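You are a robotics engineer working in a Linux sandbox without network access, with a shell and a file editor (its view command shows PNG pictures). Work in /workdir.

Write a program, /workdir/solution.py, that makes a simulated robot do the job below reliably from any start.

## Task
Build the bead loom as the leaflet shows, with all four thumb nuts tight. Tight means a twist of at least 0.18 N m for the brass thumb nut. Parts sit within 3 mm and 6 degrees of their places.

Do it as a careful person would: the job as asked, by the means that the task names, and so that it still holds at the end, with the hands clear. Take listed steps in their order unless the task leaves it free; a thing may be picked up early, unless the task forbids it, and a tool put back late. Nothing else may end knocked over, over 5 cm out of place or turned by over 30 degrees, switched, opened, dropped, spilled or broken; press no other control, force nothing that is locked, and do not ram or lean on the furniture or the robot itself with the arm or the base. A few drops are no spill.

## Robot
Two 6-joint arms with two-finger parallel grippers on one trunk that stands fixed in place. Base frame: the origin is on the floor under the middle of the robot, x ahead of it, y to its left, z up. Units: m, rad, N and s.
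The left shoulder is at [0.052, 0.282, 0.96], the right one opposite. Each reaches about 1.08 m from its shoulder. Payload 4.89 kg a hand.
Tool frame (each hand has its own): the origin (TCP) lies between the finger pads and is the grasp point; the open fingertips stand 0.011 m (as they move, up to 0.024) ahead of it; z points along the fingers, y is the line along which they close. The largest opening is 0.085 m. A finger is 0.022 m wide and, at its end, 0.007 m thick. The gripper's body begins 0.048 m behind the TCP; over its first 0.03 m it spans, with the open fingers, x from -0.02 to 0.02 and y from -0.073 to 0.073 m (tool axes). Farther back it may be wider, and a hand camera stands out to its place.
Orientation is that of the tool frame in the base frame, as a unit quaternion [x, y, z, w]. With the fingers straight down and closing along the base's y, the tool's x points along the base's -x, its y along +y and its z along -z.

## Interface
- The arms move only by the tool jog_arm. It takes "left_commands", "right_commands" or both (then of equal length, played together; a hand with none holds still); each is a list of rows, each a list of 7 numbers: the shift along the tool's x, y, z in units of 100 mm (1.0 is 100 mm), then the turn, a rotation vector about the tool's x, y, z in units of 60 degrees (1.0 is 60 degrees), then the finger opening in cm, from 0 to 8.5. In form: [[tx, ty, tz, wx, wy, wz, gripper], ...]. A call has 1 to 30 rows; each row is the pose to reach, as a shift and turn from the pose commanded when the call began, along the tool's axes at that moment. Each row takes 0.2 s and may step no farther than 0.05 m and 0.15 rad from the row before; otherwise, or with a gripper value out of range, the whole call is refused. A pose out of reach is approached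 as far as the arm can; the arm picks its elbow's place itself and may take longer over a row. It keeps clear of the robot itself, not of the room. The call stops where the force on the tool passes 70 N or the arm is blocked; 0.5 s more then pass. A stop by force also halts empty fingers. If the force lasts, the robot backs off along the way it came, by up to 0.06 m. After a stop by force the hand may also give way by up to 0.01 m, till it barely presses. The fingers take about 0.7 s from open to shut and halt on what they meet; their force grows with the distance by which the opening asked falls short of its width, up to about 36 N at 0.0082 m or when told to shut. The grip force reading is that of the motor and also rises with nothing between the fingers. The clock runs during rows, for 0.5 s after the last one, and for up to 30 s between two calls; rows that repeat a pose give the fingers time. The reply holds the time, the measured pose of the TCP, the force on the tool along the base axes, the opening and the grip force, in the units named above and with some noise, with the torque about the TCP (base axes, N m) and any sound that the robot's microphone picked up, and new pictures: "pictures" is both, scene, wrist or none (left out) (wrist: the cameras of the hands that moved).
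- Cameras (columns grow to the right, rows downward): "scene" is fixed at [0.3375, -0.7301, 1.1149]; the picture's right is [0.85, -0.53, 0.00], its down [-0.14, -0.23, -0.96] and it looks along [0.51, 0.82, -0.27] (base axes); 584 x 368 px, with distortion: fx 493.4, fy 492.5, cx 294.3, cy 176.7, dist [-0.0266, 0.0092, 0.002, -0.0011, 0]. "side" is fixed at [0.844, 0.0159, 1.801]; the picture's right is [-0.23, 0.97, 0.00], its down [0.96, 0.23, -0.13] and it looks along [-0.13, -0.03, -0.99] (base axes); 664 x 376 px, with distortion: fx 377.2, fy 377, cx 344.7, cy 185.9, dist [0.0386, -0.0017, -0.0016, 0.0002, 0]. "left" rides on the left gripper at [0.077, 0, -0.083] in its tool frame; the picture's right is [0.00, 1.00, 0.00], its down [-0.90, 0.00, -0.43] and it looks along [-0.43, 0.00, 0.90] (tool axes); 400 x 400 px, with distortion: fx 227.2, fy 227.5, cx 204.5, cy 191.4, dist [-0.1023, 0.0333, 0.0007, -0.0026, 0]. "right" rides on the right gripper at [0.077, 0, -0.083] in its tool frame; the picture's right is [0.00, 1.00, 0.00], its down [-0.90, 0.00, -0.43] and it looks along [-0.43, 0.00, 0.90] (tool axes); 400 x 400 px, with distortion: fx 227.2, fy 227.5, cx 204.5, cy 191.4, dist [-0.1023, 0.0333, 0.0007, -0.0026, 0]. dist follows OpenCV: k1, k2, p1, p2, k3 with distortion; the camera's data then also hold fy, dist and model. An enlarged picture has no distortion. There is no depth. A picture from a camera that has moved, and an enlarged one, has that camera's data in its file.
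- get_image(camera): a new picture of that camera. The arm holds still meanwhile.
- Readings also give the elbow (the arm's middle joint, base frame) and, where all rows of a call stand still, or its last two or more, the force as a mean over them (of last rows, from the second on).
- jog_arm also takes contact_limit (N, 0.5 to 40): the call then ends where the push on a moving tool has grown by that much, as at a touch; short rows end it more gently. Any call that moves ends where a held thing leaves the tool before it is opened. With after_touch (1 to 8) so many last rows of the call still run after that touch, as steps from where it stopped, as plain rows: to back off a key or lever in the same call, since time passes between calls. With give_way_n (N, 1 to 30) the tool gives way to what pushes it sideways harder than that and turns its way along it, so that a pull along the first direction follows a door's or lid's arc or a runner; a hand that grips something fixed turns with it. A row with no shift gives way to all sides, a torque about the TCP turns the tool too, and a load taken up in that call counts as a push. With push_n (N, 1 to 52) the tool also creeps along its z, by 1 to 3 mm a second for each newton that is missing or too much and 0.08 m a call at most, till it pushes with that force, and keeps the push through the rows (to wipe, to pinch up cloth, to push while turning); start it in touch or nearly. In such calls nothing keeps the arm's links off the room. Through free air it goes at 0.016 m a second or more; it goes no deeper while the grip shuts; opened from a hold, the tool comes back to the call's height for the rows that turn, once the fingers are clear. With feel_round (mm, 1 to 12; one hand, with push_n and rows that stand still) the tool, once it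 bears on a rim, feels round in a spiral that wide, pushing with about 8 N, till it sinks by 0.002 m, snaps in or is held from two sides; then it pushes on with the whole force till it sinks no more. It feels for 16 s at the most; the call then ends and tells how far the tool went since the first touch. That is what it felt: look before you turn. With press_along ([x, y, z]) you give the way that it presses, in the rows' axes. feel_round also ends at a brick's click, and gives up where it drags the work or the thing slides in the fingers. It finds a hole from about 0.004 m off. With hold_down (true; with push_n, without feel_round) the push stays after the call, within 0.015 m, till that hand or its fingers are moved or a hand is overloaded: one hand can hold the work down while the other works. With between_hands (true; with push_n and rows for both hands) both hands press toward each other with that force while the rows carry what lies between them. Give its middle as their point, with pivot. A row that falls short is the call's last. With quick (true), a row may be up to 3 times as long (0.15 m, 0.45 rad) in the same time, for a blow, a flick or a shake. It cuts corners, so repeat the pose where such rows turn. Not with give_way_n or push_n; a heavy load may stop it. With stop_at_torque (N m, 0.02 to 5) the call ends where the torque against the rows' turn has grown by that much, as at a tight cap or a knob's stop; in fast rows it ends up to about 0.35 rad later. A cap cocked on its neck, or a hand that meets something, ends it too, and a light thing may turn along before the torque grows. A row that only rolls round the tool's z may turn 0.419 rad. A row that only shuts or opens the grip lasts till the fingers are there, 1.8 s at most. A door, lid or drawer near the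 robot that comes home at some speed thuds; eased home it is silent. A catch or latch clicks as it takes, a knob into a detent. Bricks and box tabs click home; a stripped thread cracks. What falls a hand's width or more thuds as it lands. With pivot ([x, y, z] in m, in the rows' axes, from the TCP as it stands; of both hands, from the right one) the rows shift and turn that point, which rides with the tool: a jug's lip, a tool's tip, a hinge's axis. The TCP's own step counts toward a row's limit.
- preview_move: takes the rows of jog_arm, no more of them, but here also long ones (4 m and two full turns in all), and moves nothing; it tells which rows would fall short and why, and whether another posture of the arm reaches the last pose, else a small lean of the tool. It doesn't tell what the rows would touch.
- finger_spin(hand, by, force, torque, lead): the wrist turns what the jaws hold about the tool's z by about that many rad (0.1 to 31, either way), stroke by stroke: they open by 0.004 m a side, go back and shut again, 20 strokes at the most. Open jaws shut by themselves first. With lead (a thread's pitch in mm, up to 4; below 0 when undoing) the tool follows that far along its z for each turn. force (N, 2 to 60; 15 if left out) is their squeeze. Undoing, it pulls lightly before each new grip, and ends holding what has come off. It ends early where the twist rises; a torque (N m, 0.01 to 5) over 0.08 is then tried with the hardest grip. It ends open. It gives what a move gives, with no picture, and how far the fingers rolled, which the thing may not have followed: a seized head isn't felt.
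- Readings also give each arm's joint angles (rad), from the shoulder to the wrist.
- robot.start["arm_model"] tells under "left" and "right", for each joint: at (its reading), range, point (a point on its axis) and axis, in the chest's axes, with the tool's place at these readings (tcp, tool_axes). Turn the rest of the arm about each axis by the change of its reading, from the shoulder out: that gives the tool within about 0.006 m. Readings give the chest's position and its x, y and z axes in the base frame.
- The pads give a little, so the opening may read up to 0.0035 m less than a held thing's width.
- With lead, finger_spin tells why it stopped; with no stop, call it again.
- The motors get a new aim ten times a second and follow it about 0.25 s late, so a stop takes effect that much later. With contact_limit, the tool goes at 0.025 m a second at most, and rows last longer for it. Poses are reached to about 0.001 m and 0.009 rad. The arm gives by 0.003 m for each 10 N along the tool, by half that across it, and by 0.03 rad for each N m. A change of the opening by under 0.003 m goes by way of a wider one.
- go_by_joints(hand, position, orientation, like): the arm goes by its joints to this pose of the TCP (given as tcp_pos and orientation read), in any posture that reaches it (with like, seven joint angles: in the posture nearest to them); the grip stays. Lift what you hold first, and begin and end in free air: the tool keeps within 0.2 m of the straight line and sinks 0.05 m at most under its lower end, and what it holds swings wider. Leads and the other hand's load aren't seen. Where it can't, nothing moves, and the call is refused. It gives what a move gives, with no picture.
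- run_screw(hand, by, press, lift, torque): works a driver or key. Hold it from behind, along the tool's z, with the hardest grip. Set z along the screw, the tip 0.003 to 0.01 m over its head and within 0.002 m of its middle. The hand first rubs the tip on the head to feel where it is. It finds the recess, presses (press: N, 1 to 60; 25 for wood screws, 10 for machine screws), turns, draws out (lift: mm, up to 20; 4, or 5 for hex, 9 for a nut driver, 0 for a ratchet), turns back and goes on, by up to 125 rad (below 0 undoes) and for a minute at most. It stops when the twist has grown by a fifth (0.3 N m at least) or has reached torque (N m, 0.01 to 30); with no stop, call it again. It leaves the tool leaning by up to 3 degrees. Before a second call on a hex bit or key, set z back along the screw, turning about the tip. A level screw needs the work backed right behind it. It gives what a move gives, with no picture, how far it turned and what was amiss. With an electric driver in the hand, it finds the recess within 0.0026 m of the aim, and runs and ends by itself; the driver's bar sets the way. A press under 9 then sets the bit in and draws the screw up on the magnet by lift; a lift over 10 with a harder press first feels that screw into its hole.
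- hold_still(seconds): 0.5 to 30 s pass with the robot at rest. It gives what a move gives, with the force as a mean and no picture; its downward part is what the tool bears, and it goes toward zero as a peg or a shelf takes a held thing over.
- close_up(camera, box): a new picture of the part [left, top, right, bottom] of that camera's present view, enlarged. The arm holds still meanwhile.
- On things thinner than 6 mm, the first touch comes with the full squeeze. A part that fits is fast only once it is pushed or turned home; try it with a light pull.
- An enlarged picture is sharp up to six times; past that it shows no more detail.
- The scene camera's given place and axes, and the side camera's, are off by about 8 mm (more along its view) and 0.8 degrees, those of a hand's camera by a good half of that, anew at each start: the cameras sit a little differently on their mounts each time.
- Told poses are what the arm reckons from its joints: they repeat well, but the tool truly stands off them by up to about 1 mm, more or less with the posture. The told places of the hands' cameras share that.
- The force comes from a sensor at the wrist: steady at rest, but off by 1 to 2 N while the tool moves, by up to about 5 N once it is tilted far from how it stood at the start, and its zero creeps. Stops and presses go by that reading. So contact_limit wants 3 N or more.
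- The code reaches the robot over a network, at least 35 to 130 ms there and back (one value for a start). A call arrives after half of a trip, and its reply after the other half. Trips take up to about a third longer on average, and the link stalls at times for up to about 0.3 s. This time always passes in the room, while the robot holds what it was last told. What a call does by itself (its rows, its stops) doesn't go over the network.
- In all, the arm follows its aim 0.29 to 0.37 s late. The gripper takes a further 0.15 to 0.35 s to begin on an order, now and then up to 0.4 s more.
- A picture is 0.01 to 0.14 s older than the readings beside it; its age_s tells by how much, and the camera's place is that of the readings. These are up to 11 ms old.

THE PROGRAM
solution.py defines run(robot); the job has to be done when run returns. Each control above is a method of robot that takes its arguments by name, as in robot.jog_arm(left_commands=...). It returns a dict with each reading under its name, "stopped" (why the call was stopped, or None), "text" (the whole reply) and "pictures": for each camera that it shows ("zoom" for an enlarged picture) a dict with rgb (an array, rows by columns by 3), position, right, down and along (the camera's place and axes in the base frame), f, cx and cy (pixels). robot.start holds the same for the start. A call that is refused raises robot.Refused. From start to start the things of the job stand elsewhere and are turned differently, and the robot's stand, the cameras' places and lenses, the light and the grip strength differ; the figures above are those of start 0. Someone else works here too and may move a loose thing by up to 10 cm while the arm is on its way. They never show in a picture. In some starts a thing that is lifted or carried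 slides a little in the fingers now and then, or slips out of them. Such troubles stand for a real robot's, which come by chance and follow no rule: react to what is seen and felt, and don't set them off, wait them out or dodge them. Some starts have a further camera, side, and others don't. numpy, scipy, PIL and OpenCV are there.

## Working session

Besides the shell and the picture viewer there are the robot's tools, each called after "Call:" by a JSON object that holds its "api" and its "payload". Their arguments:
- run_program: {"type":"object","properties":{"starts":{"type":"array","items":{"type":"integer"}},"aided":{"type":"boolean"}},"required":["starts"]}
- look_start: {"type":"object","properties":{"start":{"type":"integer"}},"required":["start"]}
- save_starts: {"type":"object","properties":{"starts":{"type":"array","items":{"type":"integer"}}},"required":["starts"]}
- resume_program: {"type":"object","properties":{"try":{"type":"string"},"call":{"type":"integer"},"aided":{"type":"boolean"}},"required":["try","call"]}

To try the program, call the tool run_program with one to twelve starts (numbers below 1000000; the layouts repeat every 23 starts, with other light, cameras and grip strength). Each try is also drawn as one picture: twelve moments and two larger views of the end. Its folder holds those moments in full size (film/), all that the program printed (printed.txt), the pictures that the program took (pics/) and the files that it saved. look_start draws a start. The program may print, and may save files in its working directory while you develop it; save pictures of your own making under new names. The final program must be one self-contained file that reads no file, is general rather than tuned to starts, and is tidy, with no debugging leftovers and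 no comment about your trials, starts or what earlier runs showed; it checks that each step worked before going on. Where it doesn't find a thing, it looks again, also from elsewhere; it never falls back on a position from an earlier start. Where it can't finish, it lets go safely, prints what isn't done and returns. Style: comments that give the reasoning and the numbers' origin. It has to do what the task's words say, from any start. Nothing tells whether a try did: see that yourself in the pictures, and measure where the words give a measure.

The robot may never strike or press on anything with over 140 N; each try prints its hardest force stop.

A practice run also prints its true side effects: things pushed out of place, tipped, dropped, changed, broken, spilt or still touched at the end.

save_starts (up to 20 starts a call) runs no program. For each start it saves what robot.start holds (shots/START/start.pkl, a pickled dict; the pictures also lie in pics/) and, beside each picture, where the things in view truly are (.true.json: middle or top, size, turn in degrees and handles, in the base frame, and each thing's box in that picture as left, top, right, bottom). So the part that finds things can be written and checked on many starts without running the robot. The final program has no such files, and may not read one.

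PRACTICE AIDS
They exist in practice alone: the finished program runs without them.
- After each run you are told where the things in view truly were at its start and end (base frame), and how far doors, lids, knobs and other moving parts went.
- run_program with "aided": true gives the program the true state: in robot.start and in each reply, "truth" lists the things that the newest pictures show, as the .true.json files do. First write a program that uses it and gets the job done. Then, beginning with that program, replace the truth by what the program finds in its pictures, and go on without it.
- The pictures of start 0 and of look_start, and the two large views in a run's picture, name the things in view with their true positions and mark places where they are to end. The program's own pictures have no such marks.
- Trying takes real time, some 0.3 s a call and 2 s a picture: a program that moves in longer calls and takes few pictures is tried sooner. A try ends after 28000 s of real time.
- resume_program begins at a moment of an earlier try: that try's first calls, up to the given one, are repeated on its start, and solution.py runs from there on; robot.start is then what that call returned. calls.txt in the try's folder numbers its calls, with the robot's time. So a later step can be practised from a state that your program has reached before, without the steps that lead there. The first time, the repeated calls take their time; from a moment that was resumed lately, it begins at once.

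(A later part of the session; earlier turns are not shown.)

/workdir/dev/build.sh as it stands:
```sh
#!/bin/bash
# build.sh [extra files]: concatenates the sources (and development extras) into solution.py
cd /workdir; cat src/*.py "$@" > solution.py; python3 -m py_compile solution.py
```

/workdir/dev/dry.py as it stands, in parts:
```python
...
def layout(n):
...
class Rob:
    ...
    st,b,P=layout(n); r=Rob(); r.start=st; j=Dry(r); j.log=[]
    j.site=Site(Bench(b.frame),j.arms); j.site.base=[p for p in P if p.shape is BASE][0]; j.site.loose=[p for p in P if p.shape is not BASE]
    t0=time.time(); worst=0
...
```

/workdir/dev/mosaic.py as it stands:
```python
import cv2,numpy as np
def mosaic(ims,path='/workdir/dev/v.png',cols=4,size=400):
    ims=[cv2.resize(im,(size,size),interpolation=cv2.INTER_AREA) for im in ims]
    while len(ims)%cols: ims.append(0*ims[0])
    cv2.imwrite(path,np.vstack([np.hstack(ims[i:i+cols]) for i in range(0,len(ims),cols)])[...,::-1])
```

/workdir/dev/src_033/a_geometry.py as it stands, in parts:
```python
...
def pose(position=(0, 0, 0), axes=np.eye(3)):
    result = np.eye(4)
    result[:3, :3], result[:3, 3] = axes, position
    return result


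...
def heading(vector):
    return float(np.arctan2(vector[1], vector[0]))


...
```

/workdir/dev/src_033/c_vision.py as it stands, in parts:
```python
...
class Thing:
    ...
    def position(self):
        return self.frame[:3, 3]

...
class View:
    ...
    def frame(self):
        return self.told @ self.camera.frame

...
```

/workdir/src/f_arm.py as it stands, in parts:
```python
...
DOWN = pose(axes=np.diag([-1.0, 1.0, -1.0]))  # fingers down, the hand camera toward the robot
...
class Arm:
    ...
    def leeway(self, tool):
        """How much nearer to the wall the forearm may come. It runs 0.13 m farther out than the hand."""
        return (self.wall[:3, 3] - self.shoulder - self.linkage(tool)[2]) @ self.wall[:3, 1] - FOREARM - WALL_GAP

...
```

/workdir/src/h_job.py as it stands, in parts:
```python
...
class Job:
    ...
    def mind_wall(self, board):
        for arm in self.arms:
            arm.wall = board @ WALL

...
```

```bash
cd /workdir; cat src/a_geometry.py; cat src/b_parts.py
```

```text
"""Builds the bead loom as its leaflet shows: dish, sides, rollers, coil bars, cap rails and four thumb nuts.

The hand cameras survey the board, and each part is found by its colour and then fitted to the pictures' edges
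with a model of its shape. A planner picks the arm and the grip that have reach and room. Every part is looked at
again just before it is gripped, lined up with the loom in one picture, lowered by feel and seen to be in place.
Whatever goes wrong raises Trouble; the hands are then freed, the board is surveyed anew and the work goes on.

The sections build on each other: poses, part models, pictures, finding things, arms, planning, the job.
"""
import copy
import itertools
from collections import Counter, namedtuple
from functools import cached_property, lru_cache

import cv2
import numpy as np
from scipy.ndimage import map_coordinates
from scipy.optimize import linprog
from scipy.spatial import cKDTree
from scipy.spatial.transform import Rotation

MM = 1e-3
X, Y, Z = np.eye(3)


# ---------------------------------------------------------------- rigid poses
def turn(vector):
    return Rotation.from_rotvec(vector).as_matrix()


def turn_vector(matrix):
    return Rotation.from_matrix(matrix[:3, :3]).as_rotvec()


def pose(position=(0, 0, 0), axes=np.eye(3)):
    result = np.eye(4)
    result[:3, :3], result[:3, 3] = axes, position
    return result


def shift(x=0.0, y=0.0, z=0.0):
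    return pose((x, y, z))


def at_height(frame, z):
    return shift(z=z - frame[2, 3]) @ frame


def spin(axis, angle):
    return pose(axes=turn(np.asarray(axis) * angle))


def inverse(frame):
    return pose(-frame[:3, :3].T @ frame[:3, 3], frame[:3, :3].T)


def apply(frame, points):
    return np.asarray(points) @ frame[:3, :3].T + frame[:3, 3]


def unit(vector):
    return vector / np.maximum(np.linalg.norm(vector, axis=-1, keepdims=True), 1e-12)


def angle_between(a, b):
    return float(np.arccos(np.clip(unit(a) @ unit(b), -1, 1)))


def heading(vector):
    return float(np.arctan2(vector[1], vector[0]))


def turn_between(a, b):
    """The shortest turn that takes direction a to direction b."""
    return turn(unit(np.cross(a, b)) * angle_between(a, b))


def gap(frame, other):
    """Distance and angle between two poses."""
    step = inverse(frame) @ other
    return np.linalg.norm(step[:3, 3]), np.linalg.norm(turn_vector(step))


def box_distance(points, boxes):
    """Distance of each point from the nearest of some (low, high) boxes; below 0 inside."""
    outside = np.maximum(boxes[:, 0] - points[:, None], points[:, None] - boxes[:, 1])
    distance = np.linalg.norm(np.maximum(outside, 0), axis=2) + np.minimum(outside.max(axis=2), 0)
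    return distance.min(axis=1)


def first_hit(starts, ends, boxes):
    """The share of each line from start to end that is free before it meets one of the boxes."""
    way = ends - starts
    way = np.where(np.abs(way) < 1e-9, 1e-9, way)[:, None]
    a, b = (boxes[:, 0] - starts[:, None]) / way, (boxes[:, 1] - starts[:, None]) / way
    enter, leave = np.maximum(np.minimum(a, b).max(axis=2), 0), np.maximum(a, b).min(axis=2)
    return np.where(enter < leave, enter, 1).min(axis=1, initial=1)


# ---------------------------------------------------------------- part models
class Shape:
    """A part as solid boxes (for sight and clearance) and as edges (for fitting to pictures).

    It is described in mm, x along its length and z up, and kept in m.
    """

    def __init__(self, name, material, spacing):
        self.name, self.material, self.spacing = name, material, spacing
        self.solids, self.cores, self.rows, self.rods = [], [], [], []

    def steps(self, length, least=2):
        count = max(least, int(round(length / self.spacing)))
        return (np.arange(count) + 0.5) / count

    def edge(self, a, b, normal, other_normal):
        a, b = np.array(a, float), np.array(b, float)
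        for t in self.steps(np.linalg.norm(b - a)):
            self.rows.append([(a + t * (b - a)) * MM, unit(b - a), normal, other_normal])

    def circle(self, centre, axis, radius, hole=False):
        first = unit(np.cross(axis, Y))
        second = np.cross(axis, first)
        for angle in 2 * np.pi * self.steps(2 * np.pi * radius, least=12):
            out = np.cos(angle) * first + np.sin(angle) * second
            self.rows.append([(centre + radius * out) * MM, np.cross(axis, out), axis, axis if hole else out])

    def solid(self, low, high):
        self.solids.append(np.array([low, high]) * MM)
        self.cores.append((np.array([low, high]) + [[0.8], [-0.8]]) * MM)

    def outline(self, low, high, bottom=True):
        for first, second in ((1, 2), (0, 2), (0, 1)):
            for i, j in itertools.product((0, 1), repeat=2):
                if second == 2 and j == 0 and not bottom:
                    continue
                a, b = np.array(low, float), np.array(high, float)
                a[first] = b[first] = (low, high)[i][first]
                a[second] = b[second] = (low, high)[j][second]
                self.edge(a, b, (2 * i - 1) * np.eye(3)[first], (2 * j - 1) * np.eye(3)[second])

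    def block(self, low, high, bottom=True):
        self.solid(low, high)
        self.outline(low, high, bottom)

    def rod(self, centre, axis, radius, length):
        centre, half = np.array(centre, float), axis * length / 2
        across = (1 - np.abs(axis)) * radius
        self.solids.append(np.array([centre - half - across, centre + half + across]) * MM)
        self.cores.append(np.array([centre - 0.97 * half - 0.7 * across, centre + 0.97 * half + 0.7 * across]) * MM)
        for t in self.steps(length):
            self.rods.append([(centre + (2 * t - 1) * half) * MM, axis, radius * MM * np.ones(3)])

    def add(self, other, frame, edges=True):
        """Take in another shape, placed with its axes along ours."""
        self.solids += list(np.sort(apply(frame, other.solids), axis=1))
        self.cores += list(np.sort(apply(frame, other.cores), axis=1))
        if edges:
            self.rows += [[apply(frame, row[0]), *row[1:] @ frame[:3, :3].T] for row in other.rows]
            self.rods += [[apply(frame, centre), frame[:3, :3] @ axis, radius] for centre, axis, radius in other.rods]

    def finish(self):
        self.solids, self.cores = np.array(self.solids), np.array(self.cores)
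        self.rows, self.rods = np.array(self.rows, float), np.array(self.rods, float).reshape(-1, 3, 3)
        self.low, self.high = self.solids[:, 0].min(axis=0), self.solids[:, 1].max(axis=0)
        self.corners = np.array(list(itertools.product(*zip(self.low, self.high))))
        return self

    @cached_property
    def skin(self):
        """Points on the surface, at most 6 mm apart."""
        faces = []
        for low, high in self.solids:
            ticks = [np.linspace(a, b, int(np.ceil((b - a) / (6 * MM))) + 1) for a, b in zip(low, high)]
            grid = np.stack(np.meshgrid(*ticks), axis=-1).reshape(-1, 3)
            faces.append(grid[((grid == low) | (grid == high)).any(axis=1)])
        return np.concatenate(faces)

    def edges_from(self, eye):
        """Points, tangents and outward normals of the edges that face an eye, in the part's frame.

        The normal is zero for an edge that is not on the outline.
        """
        points, tangents, first, second = self.rows.transpose(1, 0, 2)
        sight = unit(eye - points)
        a, b = (first * sight).sum(axis=1), (second * sight).sum(axis=1)
        rim = (np.minimum(a, b) < 0.03)[:, None]
        outward = unit(np.cross(tangents, sight)) * rim
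        outward *= np.sign((outward * (first + second)).sum(axis=1))[:, None]
        found = [np.stack([points, tangents, outward])[:, np.maximum(a, b) > 0.08]]
        if len(self.rods):
            centres, axes, radii = self.rods.transpose(1, 0, 2)
            sight = eye - centres
            sight -= axes * (sight * axes).sum(axis=1, keepdims=True)
            sine = np.minimum(radii / np.linalg.norm(sight, axis=1, keepdims=True), 1)
            for sign in (1, -1):
                out = unit(sight) * sine + sign * np.cross(axes, unit(sight)) * np.sqrt(1 - sine ** 2)
                found.append(np.stack([centres + radii * out, axes, out])[:, sine[:, 0] < 0.5])
        return np.concatenate(found, axis=1)


# All sizes are in mm, measured in enlarged pictures of the kit and in the leaflet's plan view.
STUDS = [(x, y) for y in (-40, 40) for x in (-50, 50)]
PLATE, STUD_TOP, SIDE_HEIGHT, RAIL_HEIGHT, NUT_HEIGHT = 17, 83.2, 50, 9, 14
ROLLER_NOTCH, COIL_NOTCH = (112, 30), (80, 10)  # distance from the middle, depth
PIN_RADIUS = 4


def make_board():
    shape = Shape("board", "felt", 12)
    shape.solid((-165, -360, -10), (165, 360, 0))
    for sign in (-1, 1):  # the felt's border within the wooden frame
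        shape.edge((157 * sign, -351.7, -0.7), (157 * sign, 351.7, -0.7), Z, Z)
        shape.edge((-157, 351.7 * sign, -0.7), (157, 351.7 * sign, -0.7), Z, Z)
    return shape.finish()


def make_border():
    """The board's wooden frame, with some mm to spare."""
    shape = Shape("border", "wood", 12)
    for sign in (-1, 1):
        shape.solid((161 * sign - 6, -362, -10), (161 * sign + 6, 362, 1))
        shape.solid((-167, 356 * sign - 6, -10), (167, 356 * sign + 6, 1))
    return shape.finish()


def make_racks():
    """What is fixed on the board: battens for the rails, pegs for the sides and cradles for the bars."""
    shape = Shape("racks", "wood", 6)
    for sign in (-1, 1):
        shape.solid((90 * sign - 4, -261, 0), (90 * sign + 4, -169, 7.5))
        for y in (190, 245):
            shape.solid((50 * sign - 3, y - 3, 0), (50 * sign + 3, y + 3, 6))
        for x, y in itertools.product((-60, 75), (-306, 309)):
            shape.solid((x + 40 * sign - 4, y - 10, 0), (x + 40 * sign + 4, y + 10, 17))
    return shape.finish()


def make_slab(name, low, high, material=None):
    shape = Shape(name, material, 6)
    shape.solid(low, high)
    return shape.finish()


@lru_cache(maxsize=None)
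def make_margin(shape):
    """The room that the fingers need beside the middle of a part."""
    half = (min(shape.high[0] / MM + 8, 40), shape.high[1] / MM + 24, shape.high[2] / MM + 16)
    return make_slab("margin", np.negative(half), half)


def make_base():
    shape = Shape("base", "wood", 6)
    shape.block((-139.2, -56.4, 3), (139.2, 56.4, PLATE - 1.2))  # to the middle of its rounded edges
    for sign in (-1, 1):
        shape.block((60 * sign - 3.4, -25.6, PLATE), (60 * sign + 3.4, 25.6, PLATE + 6), bottom=False)
    for x, y in STUDS:
        shape.rod((x, y, (PLATE + STUD_TOP - 1.5) / 2), Z, 2.9, STUD_TOP - 1.5 - PLATE)
        shape.circle(np.array([x, y, STUD_TOP]), Z, 1.8, hole=True)
    return shape.finish()


def make_dish():
    shape = Shape("dish", "teal", 5)
    shape.outline((-55, -28, -9), (55, 28, 9))
    shape.solid((-55, -28, -9), (55, 28, -6))
    for sign in (-1, 1):
        shape.solid((-55, 26.75 * sign - 1.25, -9), (55, 26.75 * sign + 1.25, 9))
        shape.solid((53.75 * sign - 1.25, -28, -9), (53.75 * sign + 1.25, 28, 9))
        shape.edge((-52.5, 25.5 * sign, 9), (52.5, 25.5 * sign, 9), Z, Z)
        shape.edge((52.5 * sign, -25.5, 9), (52.5 * sign, 25.5, 9), Z, Z)
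    return shape.finish()


def make_side():
    shape = Shape("side", "dark", 5)
    top = SIDE_HEIGHT / 2
    half = [(0, top)]
    for middle, depth in (COIL_NOTCH, ROLLER_NOTCH):
        half += [(middle - 6.2, top), (middle - 5, top - 1.2), (middle - 5, top - depth),
                 (middle + 5, top - depth), (middle + 5, top - 1.2), (middle + 6.2, top)]
    half += [(130, top), (130, -top)]
    profile = np.array([(-x, z) for x, z in half[:0:-1]] + half[1:], float)
    corners = np.insert(profile, 1, 0, axis=1)
    ways = unit(np.roll(corners, -1, axis=0) - corners)
    normals = np.cross(ways, Y)
    for i, corner in enumerate(corners):
        following = corners[(i + 1) % len(corners)]
        if np.linalg.norm(following - corner) > 4:
            for sign in (-1, 1):
                shape.edge(corner + 8 * sign * Y, following + 8 * sign * Y, normals[i], sign * Y)
        if ways[i] @ normals[i - 1] < 0:
            shape.edge(corner - 8 * Y, corner + 8 * Y, normals[i - 1], normals[i])
    for sign in (-1, 1):
        for a, b, depth in ((0, 75, 0), (75, 85, COIL_NOTCH[1]), (85, 107, 0), (107, 117, ROLLER_NOTCH[1]),
                            (117, 130, 0)):
            shape.solid((min(a * sign, b * sign), -8, -top), (max(a * sign, b * sign), 8, top - depth))
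        for face in (-1, 1):
            shape.circle(np.array([50 * sign, 0, face * top]), face * Z, 3.5, hole=True)
    return shape.finish()


def make_rail():
    shape = Shape("rail", "wood", 5)
    shape.block((-130, -8, -RAIL_HEIGHT / 2), (130, 8, RAIL_HEIGHT / 2))
    for sign, face in itertools.product((-1, 1), repeat=2):
        shape.circle(np.array([50 * sign, 0, face * RAIL_HEIGHT / 2]), face * Z, 3.5, hole=True)
    return shape.finish()


def make_bar(name, material, radius):
    shape = Shape(name, material, 3)
    shape.rod((0, 0, 0), X, radius, 59.4)
    for sign in (-1, 1):
        shape.rod((39.5 * sign, 0, 0), X, PIN_RADIUS, 19.6)
        shape.circle(29.7 * sign * X, sign * X, radius)
        shape.circle(48.8 * sign * X, sign * X, PIN_RADIUS)  # where the chamfer begins
    return shape.finish()


def make_nut():
    shape = Shape("nut", "brass", 3)
    shape.rod((0, 0, 2), Z, 12.8, 10)  # the knurled wheel
    shape.rod((0, 0, -5), Z, 7.3, 4)  # the boss under it
    shape.circle(6.6 * Z, Z, 12.5)
    shape.circle(-2.6 * Z, -Z, 12.5)
    shape.circle(-7 * Z, -Z, 7.3)
    shape.circle(7 * Z, Z, 3.4, hole=True)
    shape.circle(-7 * Z, -Z, 3.9, hole=True)
    return shape.finish()


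BOARD, BASE, DISH, SIDE, RAIL, NUT = make_board(), make_base(), make_dish(), make_side(), make_rail(), make_nut()
ROLLER, COIL = make_bar("roller", "wood", 10.8), make_bar("coil bar", "steel", 6.1)
BORDER, RACKS = make_border(), make_racks()
TABLE = make_slab("table", (-210, -575, -60), (500, 575, -10), "table")
WALL = shift(y=625 * MM)  # on the board: the table stands in a corner, 50 mm from the wall at its left end
LOOM_ROOM = make_slab("loom's room", (-133, -51, PLATE + 1), (133, 51, 110))
LEAFLET = make_slab("leaflet", (0, -300, 0), (60, 300, 400))


# Where a part belongs on the base, and how far above that it can first touch the loom on its way in.
Place = namedtuple("Place", "shape frame entry")


def make_places():
    """The places in the leaflet's order: dish, sides, rollers, coil bars, cap rails, nuts."""
    def place(shape, x, y, z, entry):
        yaw = np.pi / 2 if shape in (ROLLER, COIL) else 0
        return Place(shape, shift(x * MM, y * MM, z * MM) @ spin(Z, yaw), entry * MM)

    top = PLATE + SIDE_HEIGHT
    places = [place(DISH, 0, 0, PLATE + 9, 7)]
    places += [place(SIDE, 0, y, PLATE + SIDE_HEIGHT / 2, STUD_TOP - PLATE) for y in (-40, 40)]
    for shape, (x, depth) in ((ROLLER, ROLLER_NOTCH), (COIL, COIL_NOTCH)):
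        entry = depth - PIN_RADIUS + shape.high[2] / MM
        places += [place(shape, x * sign, 0, top - depth + PIN_RADIUS, entry) for sign in (-1, 1)]
    places += [place(RAIL, 0, y, top + RAIL_HEIGHT / 2, STUD_TOP - top) for y in (-40, 40)]
    top += RAIL_HEIGHT
    return places + [place(NUT, x, y, top + NUT_HEIGHT / 2, STUD_TOP - top) for x, y in STUDS]


PLACES = make_places()


@lru_cache(maxsize=None)
def make_loom(filled):
    """The base with the parts in these places. The dish and the bars have play, so they lend it no edges."""
    loom = Shape("loom", "wood", 6)
    loom.add(BASE, np.eye(4))
    for shape, frame, _ in (PLACES[index] for index in filled):
        loom.add(shape, frame, edges=shape not in (DISH, ROLLER, COIL))
    return loom.finish()


def fingertip(opening):
    """How far the fingertips stand ahead of the TCP: they swing on 57 mm links, 11 to 24 mm."""
    return 11 * MM + 53 * MM * (np.sqrt(1 - (opening / (114.3 * MM) - 0.087) ** 2) - 0.755)


def make_pads(opening):
    """The light grey flanks of the two finger pads, which the hand camera always has before it."""
    shape = Shape("pads", "black", 2)
    gap, tip = opening / 2 / MM, fingertip(opening) / MM
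    for sign in (-1, 1):
        inner, outer = sign * (gap + 1.4), sign * (gap + 6.6)
        shape.edge((11, inner, tip - 37), (11, inner, tip - 3), X, -sign * Y)
        shape.edge((11, outer, tip - 37), (11, outer, tip - 14), X, sign * Y)
        shape.edge((11, inner + sign, tip - 37.5), (11, outer - sign, tip - 37.5), X, -Z)
        shape.solid((-11, min(inner, outer), tip - 37.5), (10, max(inner, outer), tip))
    return shape.finish()


@lru_cache(maxsize=None)
def make_hand(millimetres):
    """The gripper at this opening, with its camera, as boxes that enclose it in the tool frame."""
    shape = Shape("hand", "black", 6)
    gap, tip = millimetres / 2, fingertip(millimetres * MM) / MM
    shape.solid((-38, -45, -200), (38, 45, -70))
    shape.solid((-20, -73, -110), (20, 73, -56))
    shape.solids.append(np.array([(55, -25, -112), (100, 25, -70)]) * MM)  # the camera hides nothing from itself
    for x, inner, outer, back, front in ((11, gap, gap + 7, tip - 38, tip),  # pad
                                         (9, gap, gap + 11, tip - 38, tip - 3),  # its backing, which tapers
                                         (9, gap, gap + 14, tip - 38, tip - 9),
                                         (14, gap + 2, gap + 22, tip - 70, tip - 36),  # finger
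                                         (20, gap + 8, min(gap + 45, 73), -70, tip - 54)):  # knuckle
        shape.solid((-x, inner, back), (x, outer, front))
        shape.solid((-x, -outer, back), (x, -inner, front))
    return shape.finish()
```

```bash
cd /workdir; cat dev/common.py; cat dev/fk.py; cat dev/x_dev.py; cat dev/main.sh; ls shots; nproc
```

```text
import sys,glob,pickle,time
sys.path.insert(0,'/workdir/dev')
for f in sorted(glob.glob('/workdir/src/[a-h]_*.py')): exec(compile(open(f).read(),f,'exec'))
from mosaic import mosaic
np.set_printoptions(precision=2,suppress=True,linewidth=170)
SH={'base':BASE,'dish':DISH,'side':SIDE,'rail':RAIL,'roller':ROLLER,'bar':COIL,'nut':NUT,'board':BOARD}
def from_truth(t):
    sh=SH.get(t['name'].split()[-1])
    if sh is None: return None
    p=np.array(t['centre'],float); yaw=np.radians(t['yaw'])
    if sh is BASE: p[2]-=0.042
    if sh is BOARD: p[2]=0.75; yaw+=np.pi/2
    if sh in(ROLLER,COIL): yaw+=np.pi/2
    return Thing(sh,pose(p,turn(Z*yaw)))
def mkview(s,mounts):
    h=s['cam']; r=s['read']
    if h not in('left','right'): return View(s['pic'])
    tool=pose(r[h+'_tcp_pos'],Rotation.from_quat(r[h+'_orientation']).as_matrix())
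    v=View(s['pic'],mounts[h],[Thing(make_hand(round(r[h+'_grip_width']*1000)),tool)]); v.opening=r[h+'_grip_width']; return v
def overlay(v,things,k=3,crop=None,found=None):
    im=cv2.resize(v.rgb,None,fx=k,fy=k,interpolation=cv2.INTER_CUBIC)
    for t in things:
        P,_,o=t.shape.edges_from(apply(inverse(t.frame),v.frame[:3,3]))
        W=apply(t.frame,P); s=v.shows(W,things+v.hands if t.shape.name!='pads' else [])
        for (u,w),oo in zip((v.project(W[s])+0.5)*k-0.5,o[s]):
            cv2.circle(im,(int(u*16),int(w*16)),int(16*1.1),(255,0,0) if oo.any() else (0,255,0),-1,cv2.LINE_AA,4)
    if crop: im=im[crop[1]*k:crop[3]*k,crop[0]*k:crop[2]*k]
    return im
def show(t): return f"{t.shape.name} {t.position*1000} rot {np.degrees(turn_vector(t.frame))} s={t.support:.2f}"

def truths(S):
    T=[]
    for s in S:
        for t in s['truth']:
            th=from_truth(t)
            if th and th.shape is not BOARD and not any(o.shape is th.shape and np.linalg.norm(o.position-th.position)<0.01 for o in T):
                th.tilt=t['tilt'] if th.shape not in(ROLLER,COIL) else 0
                if th.shape is SIDE and th.tilt>80: th.frame=th.frame@spin(X,np.pi/2)
                T.append(th)
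    rails=[t for t in T if t.shape is RAIL]
    return Thing(BOARD,pose([*np.mean([t.position[:2] for t in rails],0),0.75],rails[0].frame[:3,:3])@shift(y=0.215)),T
RUNS=sorted(glob.glob('/workdir/runs/012_*'))+['/workdir/runs/008_start13']

import json
def startview(r,h,mount):
    j=json.load(open(f'{r}/pics/000_{h}.json')); j['rgb']=cv2.imread(f'{r}/pics/000_{h}.png')[...,::-1]
    st=pickle.load(open('/workdir/shots/%s/start.pkl'%r.split('start')[-1],'rb'))
    if h not in('left','right'): return View(st['pictures'][h])
    tool=pose(st[h+'_tcp_pos'],Rotation.from_quat(st[h+'_orientation']).as_matrix())
    return View(st['pictures'][h],mount,[Thing(make_hand(85),tool)])

def calibrated(r):
    S=pickle.load(open(r+'/shots.pkl','rb'))
    board,T=truths(S); cams={h:Camera() for h in('left','right')}
    V=[mkview(s,cams) for s in S]
    for h in cams:
        W=[v for v in V if v.camera is cams[h]]
        if not W: continue
        v0=startview(r,h,cams[h]); pads=(v0,Thing(make_pads(0.085),v0.hands[0].frame))
        find_pads(*pads); b=Thing(BOARD,board.frame)
        fit(b,W,FREE*[3,3,3,0,0,0.5],(20,16,10,5,3),pads=pads)
        cams[h].learn_felt(W)
    return V,b,T,S
import pickle,numpy as np,glob
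from scipy.spatial.transform import Rotation as R
np.set_printoptions(precision=3,suppress=True,linewidth=160)
def points(start,q,h='left'):
    m=start['arm_model'][h]; P=np.array(m['point'],float); A=np.array(m['axis'],float); T=np.eye(4); out=[]
    for p,a,d in zip(P,A,np.array(q)-m['at']):
        out.append(T[:3,:3]@p+T[:3,3]+start['chest position'])
        M=np.eye(4); M[:3,:3]=R.from_rotvec(a*d).as_matrix(); M[:3,3]=p-M[:3,:3]@p; T=T@M
    out.append(T[:3,:3]@np.array(m['tcp'])+T[:3,3]+start['chest position'])
    return np.array(out)
if __name__=='__main__':
    for f in sorted(glob.glob('/workdir/runs/0[123]*/calls.pkl')):
        try: c=pickle.load(open(f,'rb'))
        except Exception: continue
        st=c[0][2]
        B=[t for n,k,r in c if isinstance(r,dict) for t in r.get('truth') or [] if 'board' in t['name']]
        if not B: continue
        b=B[0]; yaw=np.radians(b['yaw']); n=np.array([-np.cos(yaw),-np.sin(yaw),0])
        ys=[((points(st,r['left_joint angles'])[4]-b['centre'])@n,i,r['left_joint angles'][0]) for i,(nm,k,r) in enumerate(c) if isinstance(r,dict) and 'left_joint angles' in r]
        print(f.split('/')[-2],'board',b['centre'][:2],'max %.3f at call %d pan %.2f'%max(ys))
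    print(points(st,[-0.182, 0.827, 0.002, 0.618, 1.272, 1.124, -2.754]))


# ================= development wrapper (not part of the final program)
import pickle, traceback, time, functools
np.set_printoptions(precision=1, suppress=True, linewidth=200)
_LOG, _DEPTH, _STATE = [], [0], {}
def _log(*a): _LOG.append('  ' * _DEPTH[0] + ' '.join(map(str, a)))
def _pack(r):
    r = dict(r)
    if r.get('pictures'):
        r['pictures'] = {k: dict(p, rgb=cv2.imencode('.png', np.ascontiguousarray(p['rgb']))[1].tobytes()) for k, p in r['pictures'].items()}
    return r
class _Proxy:
    def __init__(s, robot):
        s._r, s.start, s.Refused, s.calls, s.last = robot, robot.start, robot.Refused, [('start', {}, _pack(robot.start))], dict(robot.start)
    def __getattr__(s, name):
        f = getattr(s._r, name)
        def g(**k):
            try: r = f(**k)
            except s.Refused as e:
                s.calls.append((name, k, str(e))); _log('REFUSED', name, e); raise
            s.calls.append((name, k, _pack(r))); s.last.update(r)
            n = len(s.calls) - 1
            if name == 'jog_arm':
                for h in ('left', 'right'):
                    if h + '_commands' in k:
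                        o = {a: b for a, b in k.items() if 'commands' not in a and a != 'press_along'}
                        _log(f"#{n} t={r['t']} {h[0].upper()} {len(k[h + '_commands'])}rows", o or '', np.array(r[h + '_tcp_pos']) * 1000, 'F', np.array(r[h + '_contact_force']),
                             'Tz %.3f' % r[h + '_torque'][2], 'w %.1f' % (r[h + '_grip_width'] * 1000), 'j %.2f' % r[h + '_joint angles'][-1],
                             ('STOP ' + r['stopped'][:70]) if r['stopped'] else '', *[f'SOUND {v}' for a, v in r.items() if 'sound' in a and v])
            else: _log(f"#{n} t={r.get('t')}", name, k)
            return r
        return g
def _near(name, p):
    T = [t for t in _STATE['robot'].last.get('truth') or [] if name.split()[-1] in t['name'].split()[-1]]
    if not T: return ''
    t = min(T, key=lambda t: np.linalg.norm(np.array(t['centre']) - p))
    c = np.array(t['centre']) - (0.042 * Z if name == 'base' else 0)
    return f"err {(p - c) * 1000} true yaw {t['yaw']} tilt {t['tilt']}"
def _show(v):
    if isinstance(v, Thing):
        return f"{v.shape.name}@{v.position * 1000} yaw {np.degrees(heading(v.frame[:3, 0])):.1f} tilt {np.degrees(tilt(v.frame)):.1f} s={v.support:.2f} " + _near(v.shape.name, v.position)
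    if isinstance(v, Transfer): return f"[{v.arm.name} {_show(v.part)} cost {v.grip.cost:.2f} lean {angle_between(v.pick[:3, 2], -Z):.2f}]"
    if isinstance(v, (Arm, Shape)): return v.name
    if isinstance(v, np.ndarray) and v.shape == (4, 4): return f"T{v[:3, 3] * 1000}/{np.degrees(heading(v[:3, 0])):.1f}/{np.degrees(min(tilt(v), np.pi - tilt(v))):.1f}"
    if isinstance(v, (float, np.floating)): return f"{v:.4f}"
    if isinstance(v, (list, tuple, View)): return '.'
    return str(v)
def _trace(cls, names):
    for name in names.split():
        if not hasattr(cls, name): continue
        def wrap(f, name=name):
            @functools.wraps(f)
            def g(self, *a, **k):
                _log('>', name, *map(_show, a)); n = len(_LOG); _DEPTH[0] += 1; t0 = time.process_time()
                try: r = f(self, *a, **k)
                except Trouble as e:
                    _log('!!', e); raise
                finally: _DEPTH[0] -= 1
                extra = _show(self.site.base) if name == 'refit_loom' else _near(a[1].shape.name, r[:3, 3]) if name == 'sight' else ''
                if r is not None and not isinstance(r, list):
                    if len(_LOG) == n: _LOG[-1] += f' = {_show(r)} {extra}'
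                    else: _log('<', name, '=', _show(r), extra)
                if name == 'take_stock':
                    for p in self.site.loose: _log('   ', _show(p))
                return r
            return g
        setattr(cls, name, wrap(getattr(cls, name)))
_trace(Job, 'find_bench survey take_stock refit_loom sits_in fetch take sight see_held set_down relocate stand_up put_aside align wiggle seat insert start_nut resume_nut nut_height screw move_base free_hands nudge clear_away find_parts')
_trace(Bench, 'rummage')
_run = run
def run(robot):
    _STATE['robot'] = proxy = _Proxy(robot)
    t0 = time.process_time()
    try: _run(proxy)
    except Exception:
        _log(traceback.format_exc()); print(traceback.format_exc()[-900:])
    except BaseException as e:
        print('END', type(e).__name__)
    finally:
        print('t', proxy.last['t'], 'calls', len(proxy.calls), 'cpu %.0f' % (time.process_time() - t0))
        open(_STATE.get('log', 'log.txt'), 'w').write('\n'.join(_LOG) + '\n')
        if 'log' not in _STATE: pickle.dump(proxy.calls, open('calls.pkl', 'wb'))
#!/bin/bash
grep -E "^> |^  > (relocate|nudge)|< sight|^ ?!!|^  !!|< nut_height|< fetch = F|DROP|MISSED|LOST|> rummage|< rummage|Traceback|Error" /workdir/runs/$1/log.txt | grep -v "^> take_stock" | sed -E 's/ +/ /g; s/ true yaw / ty /' | cut -c1-${2:-150}
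0
1
10
11
12
13
14
15
16
17
18
19
2
3
4
5
6
7
8
9
2
```

```bash
cd /workdir/dev; sed -i 's/j.site=Site(Bench(b.frame),j.arms); /j.site=Site(Bench(b.frame),j.arms); j.mind_wall(b.frame); /' dry.py
cat > t26.py <<'E'
from dry import *
st,b,P=layout(9); r=Rob(); r.start=st; j=Job(r); j.mind_wall(b.frame); L=j.arms[0]
print('board 9',b.position, heading(b.frame[:3,0]))
t=pose([0.7295,0.5623,0.8712])@DOWN
print('239',L.leeway(t)*1000,'home',L.leeway(L.home)*1000, j.arms[1].leeway(j.arms[1].home))
for n in range(20):
    st,b,P=layout(n); r=Rob(); r.start=st; j=Job(r); j.mind_wall(b.frame); L=j.arms[0]
    print(n,b.position[:2],'%.2f'%heading(b.frame[:3,0]),'start %.0f home %.0f'%(L.leeway(L.tool)*1000,L.leeway(L.home)*1000))
E
python3 t26.py; ls ../runs | tail -8
```

```text
board 9 [0.86 0.07 0.75] 0.0
239 -13.882963402576493 home 119.12689346684395 1.1446529738048241
0 [0.81 0.02] 0.00 start 189 home 69
1 [0.86 0.03] 0.00 start 192 home 75
2 [0.63 0.52] 0.79 start 80 home 346
3 [0.81 0.02] 0.00 start 264 home 69
4 [0.81 0.12] 0.00 start 307 home 169
5 [ 0.86 -0.02] 0.00 start 101 home 19
6 [0.81 0.07] 0.00 start 251 home 119
7 [0.86 0.02] 0.00 start 67 home 69
8 [0.81 0.07] 0.00 start 287 home 119
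9 [0.86 0.07] 0.00 start 217 home 119
10 [ 0.86 -0.02] 0.00 start 263 home 19
11 [0.86 0.07] 0.00 start 202 home 119
12 [0.86 0.02] 0.00 start 132 home 69
13 [0.86 0.12] 0.00 start 222 home 169
14 [0.81 0.12] 0.00 start 239 home 169
15 [ 0.81 -0.02] 0.00 start 183 home 19
16 [ 0.81 -0.02] 0.00 start 261 home 19
17 [0.81 0.07] 0.00 start 245 home 119
18 [0.81 0.02] 0.00 start 233 home 69
19 [ 0.81 -0.02] 0.00 start 290 home 19
037_start251
037_start252
037_start462
037_start469
037_start472
037_start473
038_start252
039_start239
```

Call:
{"api": "save_starts", "payload": {"starts": [20,21,22]}}

```text
shots/20: start.pkl, pics/000_scene.true.json, pics/000_right.true.json, pics/000_left.true.json, pics/000_side.true.json
shots/21: start.pkl, pics/000_scene.true.json, pics/000_right.true.json, pics/000_left.true.json, pics/000_side.true.json
shots/22: start.pkl, pics/000_scene.true.json, pics/000_right.true.json, pics/000_left.true.json, pics/000_side.true.json
```

```bash
cd /workdir/dev; (python3 dry.py 5 9 10 15 22 1 3 7 11 18 20 > d5.txt 2>&1 &) ; timeout 560 python3 dry.py 12 13 16 17 19 0 2 4 6 8 14 21 > d6.txt 2>&1; sleep 5; cat d5.txt d6.txt | cut -c1-900
```

```text
5 [ 0.86 -0.02] 17 2s worst 1 L nut(-42,-71) g0.22 lean0.15 lean0.15 sp47/155 PARK(-120,240) | R nut(-23,-14) sp59/130 PARK(-19,-399) | R base(65,0) sp27/115 PARK(-55,6) | L dish(-181,-84) lean0.23 sp155/47 | L side(0,190) g0.12 sp95/13 | L side(53,411) g0.45 lean0.79 sp20/124 HANDOVER u45 ok | L roll(75,308) sp39/97 | L roll(-59,308) lean0.25 sp113/24 | R coil(75,-306) sp44/25 | R coil(-59,-306) sp180/100 | R rail(0,-240) sp110/30 | R rail(0,-190) g0.25 sp74/87 | L nut(-120,240) sp173/35 | R nut(-19,-399) sp146/51 | R nut(-121,-346) sp246/74 | L nut(-174,160) g0.40 lean0.38 sp239/197 PARK(-140,180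) | L nut(-140,180) sp215/53
9 [0.86 0.07] 17 23s worst 21 L dish(-126,102) g0.28 sp226/18 PARK(90,460) | L nut(-153,-78) sp152/187 PARK(-140,240) | L base(65,0) sp45/161 PARK(-84,-7) | L dish(90,460) g0.22 lean0.15 lean0.15 sp29/131 | L side(0,190) sp108/72 | L side(-78,391) g0.85 lean0.79 sp63/125 HANDOVER u45 ok | L roll(75,309) sp48/58 | L roll(-59,309) sp128/155 | R coil(75,-306) sp28/88 | R coil(-59,-306) lean0.25 sp161/40 | R rail(0,-240) sp85/13 | R rail(0,-190) sp68/79 | L nut(-140,240) sp187/55 | L nut(14,264) sp107/97 | R nut(-159,-324) sp264/106 | R nut(-173,-167) g0.22 lean0.67 lean0.15 sp223/143 PARK(-140,-199) | L nut(-140,-199) sp69/169
10 [ 0.86 -0.02] 17 2s worst 1 L dish(-44,93) g0.15 sp101/19 PARK(-39,420) | R nut(-37,-3) sp67/149 PARK(-39,-399) | R base(65,0) sp27/115 PARK(-55,6) | L dish(-39,420) sp18/47 | L side(0,245) g0.12 sp110/13 | L side(0,190) sp83/75 | L roll(75,308) sp38/97 | L roll(-59,308) lean0.25 sp113/23 | R coil(75,-306) sp44/25 | R coil(-59,-306) sp180/100 | R rail(0,-240) sp110/30 | R rail(0,-190) g0.25 sp74/87 | L nut(-138,-59) sp93/35 | R nut(-39,-399) sp166/51 | R nut(-103,-340) sp228/73 | R nut(-173,-231) g0.22 lean0.67 lean0.15 sp149/188 PARK(-140,-239) | R nut(-140,-239) sp249/122
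15 [ 0.81 -0.02] 16 2s worst 1 L dish(-75,75) sp156/21 PARK(-79,420) | R base(64,0) sp27/67 PARK(-5,6) | L dish(-79,420) sp21/47 | L side(0,190) g0.12 sp142/13 | L side(121,393) sp40/75 | L roll(74,308) sp88/97 | L roll(-60,308) lean0.25 sp113/23 | R coil(74,-306) sp94/25 | R coil(-60,-306) sp230/100 | R rail(0,-240) sp159/30 | R rail(0,-190) sp147/100 | L nut(-119,-115) sp81/35 | R nut(-148,99) sp146/51 | R nut(-193,60) sp207/74 | R nut(-173,-236) g0.22 lean0.76 lean0.15 sp93/236 PARK(-140,-239) | R nut(-140,-239) sp268/122
22 [ 0.86 -0.02] 17 3s worst 1 L dish(-92,27) sp104/20 PARK(-120,420) | R base(65,0) sp27/115 PARK(-55,6) | L dish(-120,420) sp20/47 | L side(84,402) g0.12 sp31/13 | L side(0,190) sp83/75 | L roll(75,308) sp38/97 | L roll(-59,308) lean0.25 sp113/23 | R coil(75,-306) sp44/25 | R coil(-59,-306) sp180/100 | R rail(0,-240) sp110/30 | R rail(0,-190) g0.25 sp74/87 | L nut(-180,-129) sp81/34 | R nut(-107,-377) sp235/51 | L nut(-172,197) g0.22 lean0.74 lean0.15 sp178/162 PARK(-140,200) | L nut(-140,200) sp208/105 | R nut(-172,-293) g0.22 lean0.78 lean0.15 sp123/198 PARK(-140,-299) | R nut(-140,-299) sp260/122
1 [0.86 0.03] 16 2s worst 1 L dish(-81,6) sp114/29 PARK(-79,420) | R nut(-43,-150) sp112/179 PARK(-69,-399) | L base(64,0) sp32/148 PARK(-75,20) | L dish(-79,420) sp29/99 | L side(-69,262) sp161/58 | L side(-1,190) sp101/128 | L roll(74,309) sp48/42 | L roll(-60,309) sp121/142 | R coil(75,-306) sp39/89 | R coil(-59,-306) lean0.25 sp173/42 | R rail(0,-240) sp99/15 | R rail(0,-190) sp85/81 | R nut(-69,-399) sp197/39 | L nut(-159,91) sp221/83 | R nut(-8,-346) sp128/108 | L nut(-111,-145) sp55/156
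3 [0.81 0.02] 15 1s worst 0 L nut(-44,129) sp171/128 PARK(-99,-39) | L base(64,0) sp27/65 PARK(-5,-7) | L dish(-133,56) sp223/64 | L side(0,245) sp159/24 | L side(0,190) sp146/93 | L roll(74,309) g0.08 sp103/12 | L roll(-60,309) sp121/110 | R coil(74,-306) sp88/85 | R coil(-60,-306) g0.08 sp230/12 | R rail(0,-240) sp148/13 | R rail(0,-190) sp133/82 | R nut(-99,-39) sp160/36 | L nut(-197,-135) sp160/50 | R nut(-187,-184) sp258/106 | R nut(-191,-64) sp251/54
7 [0.86 0.02] 17 2s worst 1 L dish(-68,92) sp135/27 PARK(-69,420) | L base(65,0) sp27/99 PARK(-45,-21) | L dish(-69,420) sp27/49 | L side(0,245) g0.12 sp121/14 | L side(0,190) sp97/78 | L roll(75,309) lean0.25 sp45/27 | L roll(-59,309) sp120/96 | R coil(75,-306) sp38/82 | R coil(-59,-306) g0.08 sp180/11 | R rail(0,-240) sp99/11 | R rail(0,-190) g0.25 sp61/67 | R nut(-127,13) sp111/33 | L nut(-179,165) sp244/35 | L nut(-172,85) g0.22 lean0.83 lean0.15 sp207/135 PARK(-140,80) | L nut(-140,80) sp195/57 | R nut(-172,-248) g0.45 lean0.80 lean0.30 sp152/135 PARK(-140,-239) | R nut(-140,-239) sp235/53
11 [0.86 0.07] 18 2s worst 1 L dish(-112,43) sp176/38 PARK(-109,420) | R nut(-60,-143) sp106/144 PARK(-39,-399) | L base(65,0) sp45/147 PARK(-75,-21) | L dish(-109,420) sp38/98 | L side(0,190) sp108/57 | L side(-32,262) sp151/127 | L roll(75,309) sp48/42 | L roll(-59,309) sp128/141 | R coil(75,-306) sp28/86 | R coil(-59,-306) lean0.25 sp161/40 | R rail(0,-240) sp85/12 | R rail(0,-190) sp68/78 | R nut(-39,-399) sp160/37 | L nut(-163,-108) sp143/82 | L nut(-172,197) g0.22 lean0.74 lean0.15 sp138/190 PARK(-140,200) | L nut(-140,200) sp221/108 | R nut(-99,-370) lean0.40 sp227/202 PARK(-99,-399) | R nut(-99,-399) sp221/49
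18 [0.81 0.02] 16 1s worst 0 R dish(-107,-96) sp195/268 PARK(-140,-419) | L base(64,0) sp27/65 PARK(-5,-7) | R dish(-140,-419) sp247/48 | L side(0,245) sp159/24 | L side(0,190) sp146/93 | L roll(74,309) g0.08 sp103/12 | L roll(-60,309) sp121/110 | R coil(74,-306) sp88/85 | R coil(-60,-306) g0.08 sp230/11 | R rail(0,-240) sp147/13 | R rail(0,-190) sp133/81 | R nut(-52,-357) sp223/36 | L nut(-149,-8) sp202/50 | L nut(-182,52) sp264/72 | L nut(-174,176) g0.22 lean0.67 lean0.15 sp123/220 PARK(-140,180) | L nut(-140,180) sp231/121
20 [ 0.81 -0.02] 16 1s worst 0 R nut(-24,0) sp98/169 PARK(-99,-39) | R base(64,0) sp27/67 PARK(-5,6) | L dish(-149,46) sp206/47 | L side(0,245) g0.12 sp159/13 | L side(0,190) sp131/75 | L roll(74,308) sp88/97 | L roll(-60,308) lean0.25 sp113/24 | R coil(74,-306) sp95/25 | R coil(-60,-306) sp230/100 | R rail(0,-240) sp159/30 | R rail(0,-190) sp148/100 | L nut(-99,-39) sp114/35 | R nut(-90,-146) sp221/51 | R nut(53,-381) sp122/74 | R nut(-5,-371) lean0.40 sp177/169 PARK(-9,-399) | R nut(-9,-399) sp187/122
12 [0.86 0.02] 18 3s worst 1 L dish(-53,13) sp87/29 PARK(-120,420) | R nut(-24,-112) sp81/128 PARK(-19,-399) | L base(65,0) sp27/114 PARK(-55,-7) | L dish(-120,420) sp29/64 | L side(0,190) sp97/24 | L side(84,400) g0.85 lean0.79 sp40/213 HANDOVER u45 ok | L roll(75,309) g0.08 sp53/12 | L roll(-59,309) sp120/110 | R coil(75,-306) sp38/85 | R coil(-59,-306) g0.08 sp180/11 | R rail(0,-240) sp98/13 | R rail(0,-190) g0.25 sp60/68 | R nut(-19,-399) sp145/35 | L nut(-181,3) sp195/50 | R nut(-177,-272) lean0.28 sp214/228 PARK(-140,-279) | R nut(-140,-279) sp246/106 | L nut(-173,162) g0.22 lean0.67 lean0.15 sp176/165 PARK(-140,160) | L nut(-140,160) sp226/121
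13 [0.86 0.12] 18 14s worst 12 L dish(-74,75) sp169/46 PARK(-79,420) | R side(-162,227) g0.93 lean0.45 lean0.45 sp14/254 PARK(-69,-439) | L nut(-153,-93) sp171/114 PARK(-9,200) | L nut(-105,-34) sp158/179 PARK(-140,260) | L base(46,13) sp47/151 PARK(-104,-21) | L dish(-79,420) sp46/147 | R side(-69,-439) g0.12 sp199/12 | L side(120,390) g0.85 lean0.79 sp44/152 HANDOVER u45 ok | L roll(75,309) sp49/94 | L roll(-59,309) sp136/185 | R coil(-59,-306) sp147/87 | R coil(75,-306) g0.08 lean0.25 sp24/41 | R rail(0,-240) g0.12 sp79/16 | R rail(0,-190) sp49/73 | L nut(-88,192) sp208/89 | L nut(-9,200) sp130/128 | L nut(-140,260) sp179/159 | R nut(77,-378) sp31/41
16 [ 0.81 -0.02] 16 2s worst 0 R nut(-54,-82) sp162/159 PARK(-99,-19) | R base(64,0) sp27/66 PARK(-5,6) | R dish(-154,-106) sp265/65 | L side(-53,380) g0.12 sp53/13 | L side(0,190) sp131/75 | L roll(74,308) sp88/97 | L roll(-60,308) lean0.25 sp113/24 | R coil(74,-306) sp94/25 | R coil(-60,-306) sp230/100 | R rail(0,-240) sp159/30 | R rail(0,-190) sp147/100 | L nut(-99,-19) sp126/35 | R nut(-157,-295) sp240/51 | R nut(-185,-4) g0.30 sp240/73 | L nut(-178,45) lean0.28 sp279/177 PARK(-140,40) | R nut(-140,40) sp176/122
17 [0.81 0.07] 16 2s worst 1 L nut(-20,81) sp149/234 PARK(-130,80) | L base(64,0) sp51/116 PARK(-35,-7) | L dish(-111,380) lean0.19 sp35/114 | L side(0,190) sp157/72 | L side(0,245) sp167/143 | L roll(74,309) sp99/58 | L roll(-60,309) sp129/155 | R coil(74,-306) sp78/88 | R coil(-60,-306) lean0.25 sp210/40 | R rail(0,-240) sp133/13 | R rail(0,-190) g0.47 lean0.15 lean0.15 sp176/116 | L nut(-130,80) sp252/55 | L nut(-74,154) sp224/97 | R nut(-43,-375) sp210/106 | L nut(-173,210) g0.22 lean0.79 lean0.15 sp83/221 PARK(-140,200) | L nut(-140,200) sp221/169
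19 [ 0.81 -0.02] 16 1s worst 0 L dish(-85,21) sp138/128 PARK(-120,-19) | L nut(-21,117) sp126/182 PARK(-99,120) | R base(64,0) sp27/66 PARK(-5,6) | L dish(-120,-19) g0.15 sp152/54 | L side(0,245) g0.12 sp159/13 | L side(0,190) sp131/75 | L roll(74,308) sp88/97 | L roll(-60,308) lean0.25 sp113/23 | R coil(74,-306) sp94/25 | R coil(-60,-306) sp230/100 | R rail(0,-240) sp159/30 | R rail(0,-190) sp147/100 | L nut(-99,120) sp199/35 | R nut(-187,-191) sp236/51 | L nut(-190,61) sp249/105 | R nut(-95,-375) sp273/122
0 [0.81 0.02] 17 3s worst 1 R nut(-41,-73) sp125/62 PARK(-99,100) | R nut(-62,-135) sp171/217 PARK(-59,-399) | L base(64,0) sp27/65 PARK(-5,-7) | R dish(-112,-2) g0.15 sp161/55 | L side(0,245) sp158/24 | L side(0,190) sp146/93 | L roll(74,309) g0.08 sp103/12 | L roll(-60,309) sp121/110 | R coil(74,-306) sp88/85 | R coil(-60,-306) g0.08 sp230/11 | R rail(0,-240) sp147/13 | R rail(0,-190) sp133/82 | R nut(-59,-399) sp236/36 | L nut(-99,100) sp212/50 | R nut(-180,-57) sp239/106 | R nut(-175,-123) g0.40 lean0.38 sp214/217 PARK(-140,-119) | L nut(-140,-119) sp127/121
2 [0.63 0.52] 13 1s worst 0 L dish(-74,74) sp105/280 | L side(0,190) sp130/262 | L side(-70,267) sp43/239 | L roll(74,308) sp137/238 | L roll(-59,308) sp46/214 | L coil(74,-306) sp87/250 | L coil(-59,-306) sp168/235 | L rail(0,-239) sp187/254 | L rail(0,-190) g0.12 sp233/251 | L nut(-106,-352) sp153/229 | L nut(-190,33) sp39/219 | L nut(-195,-120) sp163/283 | L nut(-85,-147) sp251/267
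4 [0.81 0.12] 17 2s worst 0 L dish(-64,104) sp214/48 PARK(-59,420) | R nut(-103,-90) sp134/242 PARK(-99,-399) | L base(64,0) sp73/159 PARK(-65,-21) | L dish(-59,420) sp48/156 | L side(-33,204) g0.30 sp201/113 | L side(0,245) sp172/185 | L roll(74,309) sp99/102 | L roll(-60,309) sp138/194 | R coil(74,-306) sp65/95 | L coil(-60,-306) lean0.25 sp51/185 | R rail(0,-240) sp115/17 | R rail(0,-190) g0.12 sp84/73 | R nut(-99,-399) sp262/45 | L nut(-151,-138) sp187/137 | R nut(42,-394) sp118/110 | R nut(-176,-226) lean0.40 sp210/217 PARK(-140,-219) | L nut(-140,-219) sp127/210
6 [0.81 0.07] 16 2s worst 1 L dish(-59,7) sp157/38 PARK(-59,420) | R nut(-42,-106) sp118/193 PARK(-39,-399) | L base(64,0) sp51/116 PARK(-35,-7) | L dish(-59,420) sp38/114 | L side(0,190) sp157/72 | L side(0,245) sp167/143 | L roll(74,309) sp99/58 | L roll(-60,309) sp129/155 | R coil(74,-306) sp78/88 | R coil(-60,-306) lean0.25 sp210/40 | R rail(0,-240) sp133/13 | R rail(0,-190) g0.47 lean0.15 lean0.15 sp176/116 | R nut(-148,-32) sp167/38 | L nut(-142,105) sp273/97 | R nut(-39,-399) sp211/106 | R nut(-182,-157) sp268/48
8 [0.81 0.07] 15 2s worst 1 L dish(-59,88) sp189/38 PARK(-59,420) | L base(64,0) sp51/116 PARK(-35,-7) | L dish(-59,420) sp38/114 | L side(0,190) sp158/72 | L side(0,245) sp167/143 | L roll(74,309) sp99/58 | L roll(-60,309) sp129/155 | R coil(74,-306) sp78/88 | R coil(-60,-306) lean0.25 sp210/40 | R rail(0,-240) sp133/13 | R rail(0,-190) g0.47 lean0.15 lean0.15 sp176/116 | L nut(-189,40) sp276/55 | L nut(-158,-121) sp172/97 | R nut(-149,-344) sp258/106 | L nut(-191,97) sp249/169
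14 [0.81 0.12] 18 2s worst 0 R dish(-84,-109) sp130/257 PARK(-109,-419) | R nut(-99,-16) sp86/107 PARK(40,-399) | L nut(-132,129) sp279/69 PARK(-130,400) | L base(64,0) sp73/174 PARK(-74,-7) | R dish(-109,-419) sp276/49 | L side(0,190) sp166/128 | L side(0,245) sp172/199 | L roll(74,309) sp99/118 | L roll(-60,309) sp138/207 | R coil(74,-306) sp65/96 | L coil(-60,-306) lean0.25 sp51/199 | R rail(0,-240) sp115/17 | R rail(0,-190) sp95/79 | R nut(40,-399) sp123/45 | L nut(-130,400) sp69/151 | R nut(-18,-392) sp179/110 | R nut(-175,-17) lean0.40 sp216/208 PARK(-140,-199) | R nut(-140,-199) sp225/46
21 [ 0.81 -0.02] 18 4s worst 2 R dish(-65,81) sp91/110 PARK(-120,100) | R base(64,0) sp27/66 PARK(-5,6) | R dish(-120,100) sp124/65 | L side(0,190) g0.29 sp101/203 PARK(-130,160) | R side(-130,160) sp91/25 | L side(22,224) sp119/75 | L roll(74,308) sp88/97 | L roll(-60,308) lean0.25 sp113/24 | R coil(74,-306) sp94/25 | R coil(-60,-306) sp230/100 | R rail(0,-240) sp159/30 | R rail(0,-190) sp147/100 | L nut(-110,-71) sp103/35 | R nut(112,-382) sp62/51 | R nut(-174,-158) g0.22 lean0.67 lean0.15 sp132/211 PARK(-140,-159) | L nut(-140,-159) sp65/105 | R nut(-174,-5) g0.22 lean0.64 lean0.15 sp225/141 PARK(-140,0) | L nut(-140,0) sp171/53
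```

```bash
cd /workdir; dev/build.sh dev/x_dev.py; sed -i 's#runs/0\[123\]\*/calls.pkl#runs/04*/calls.pkl#' dev/fk.py
```

```text
(no output)
```

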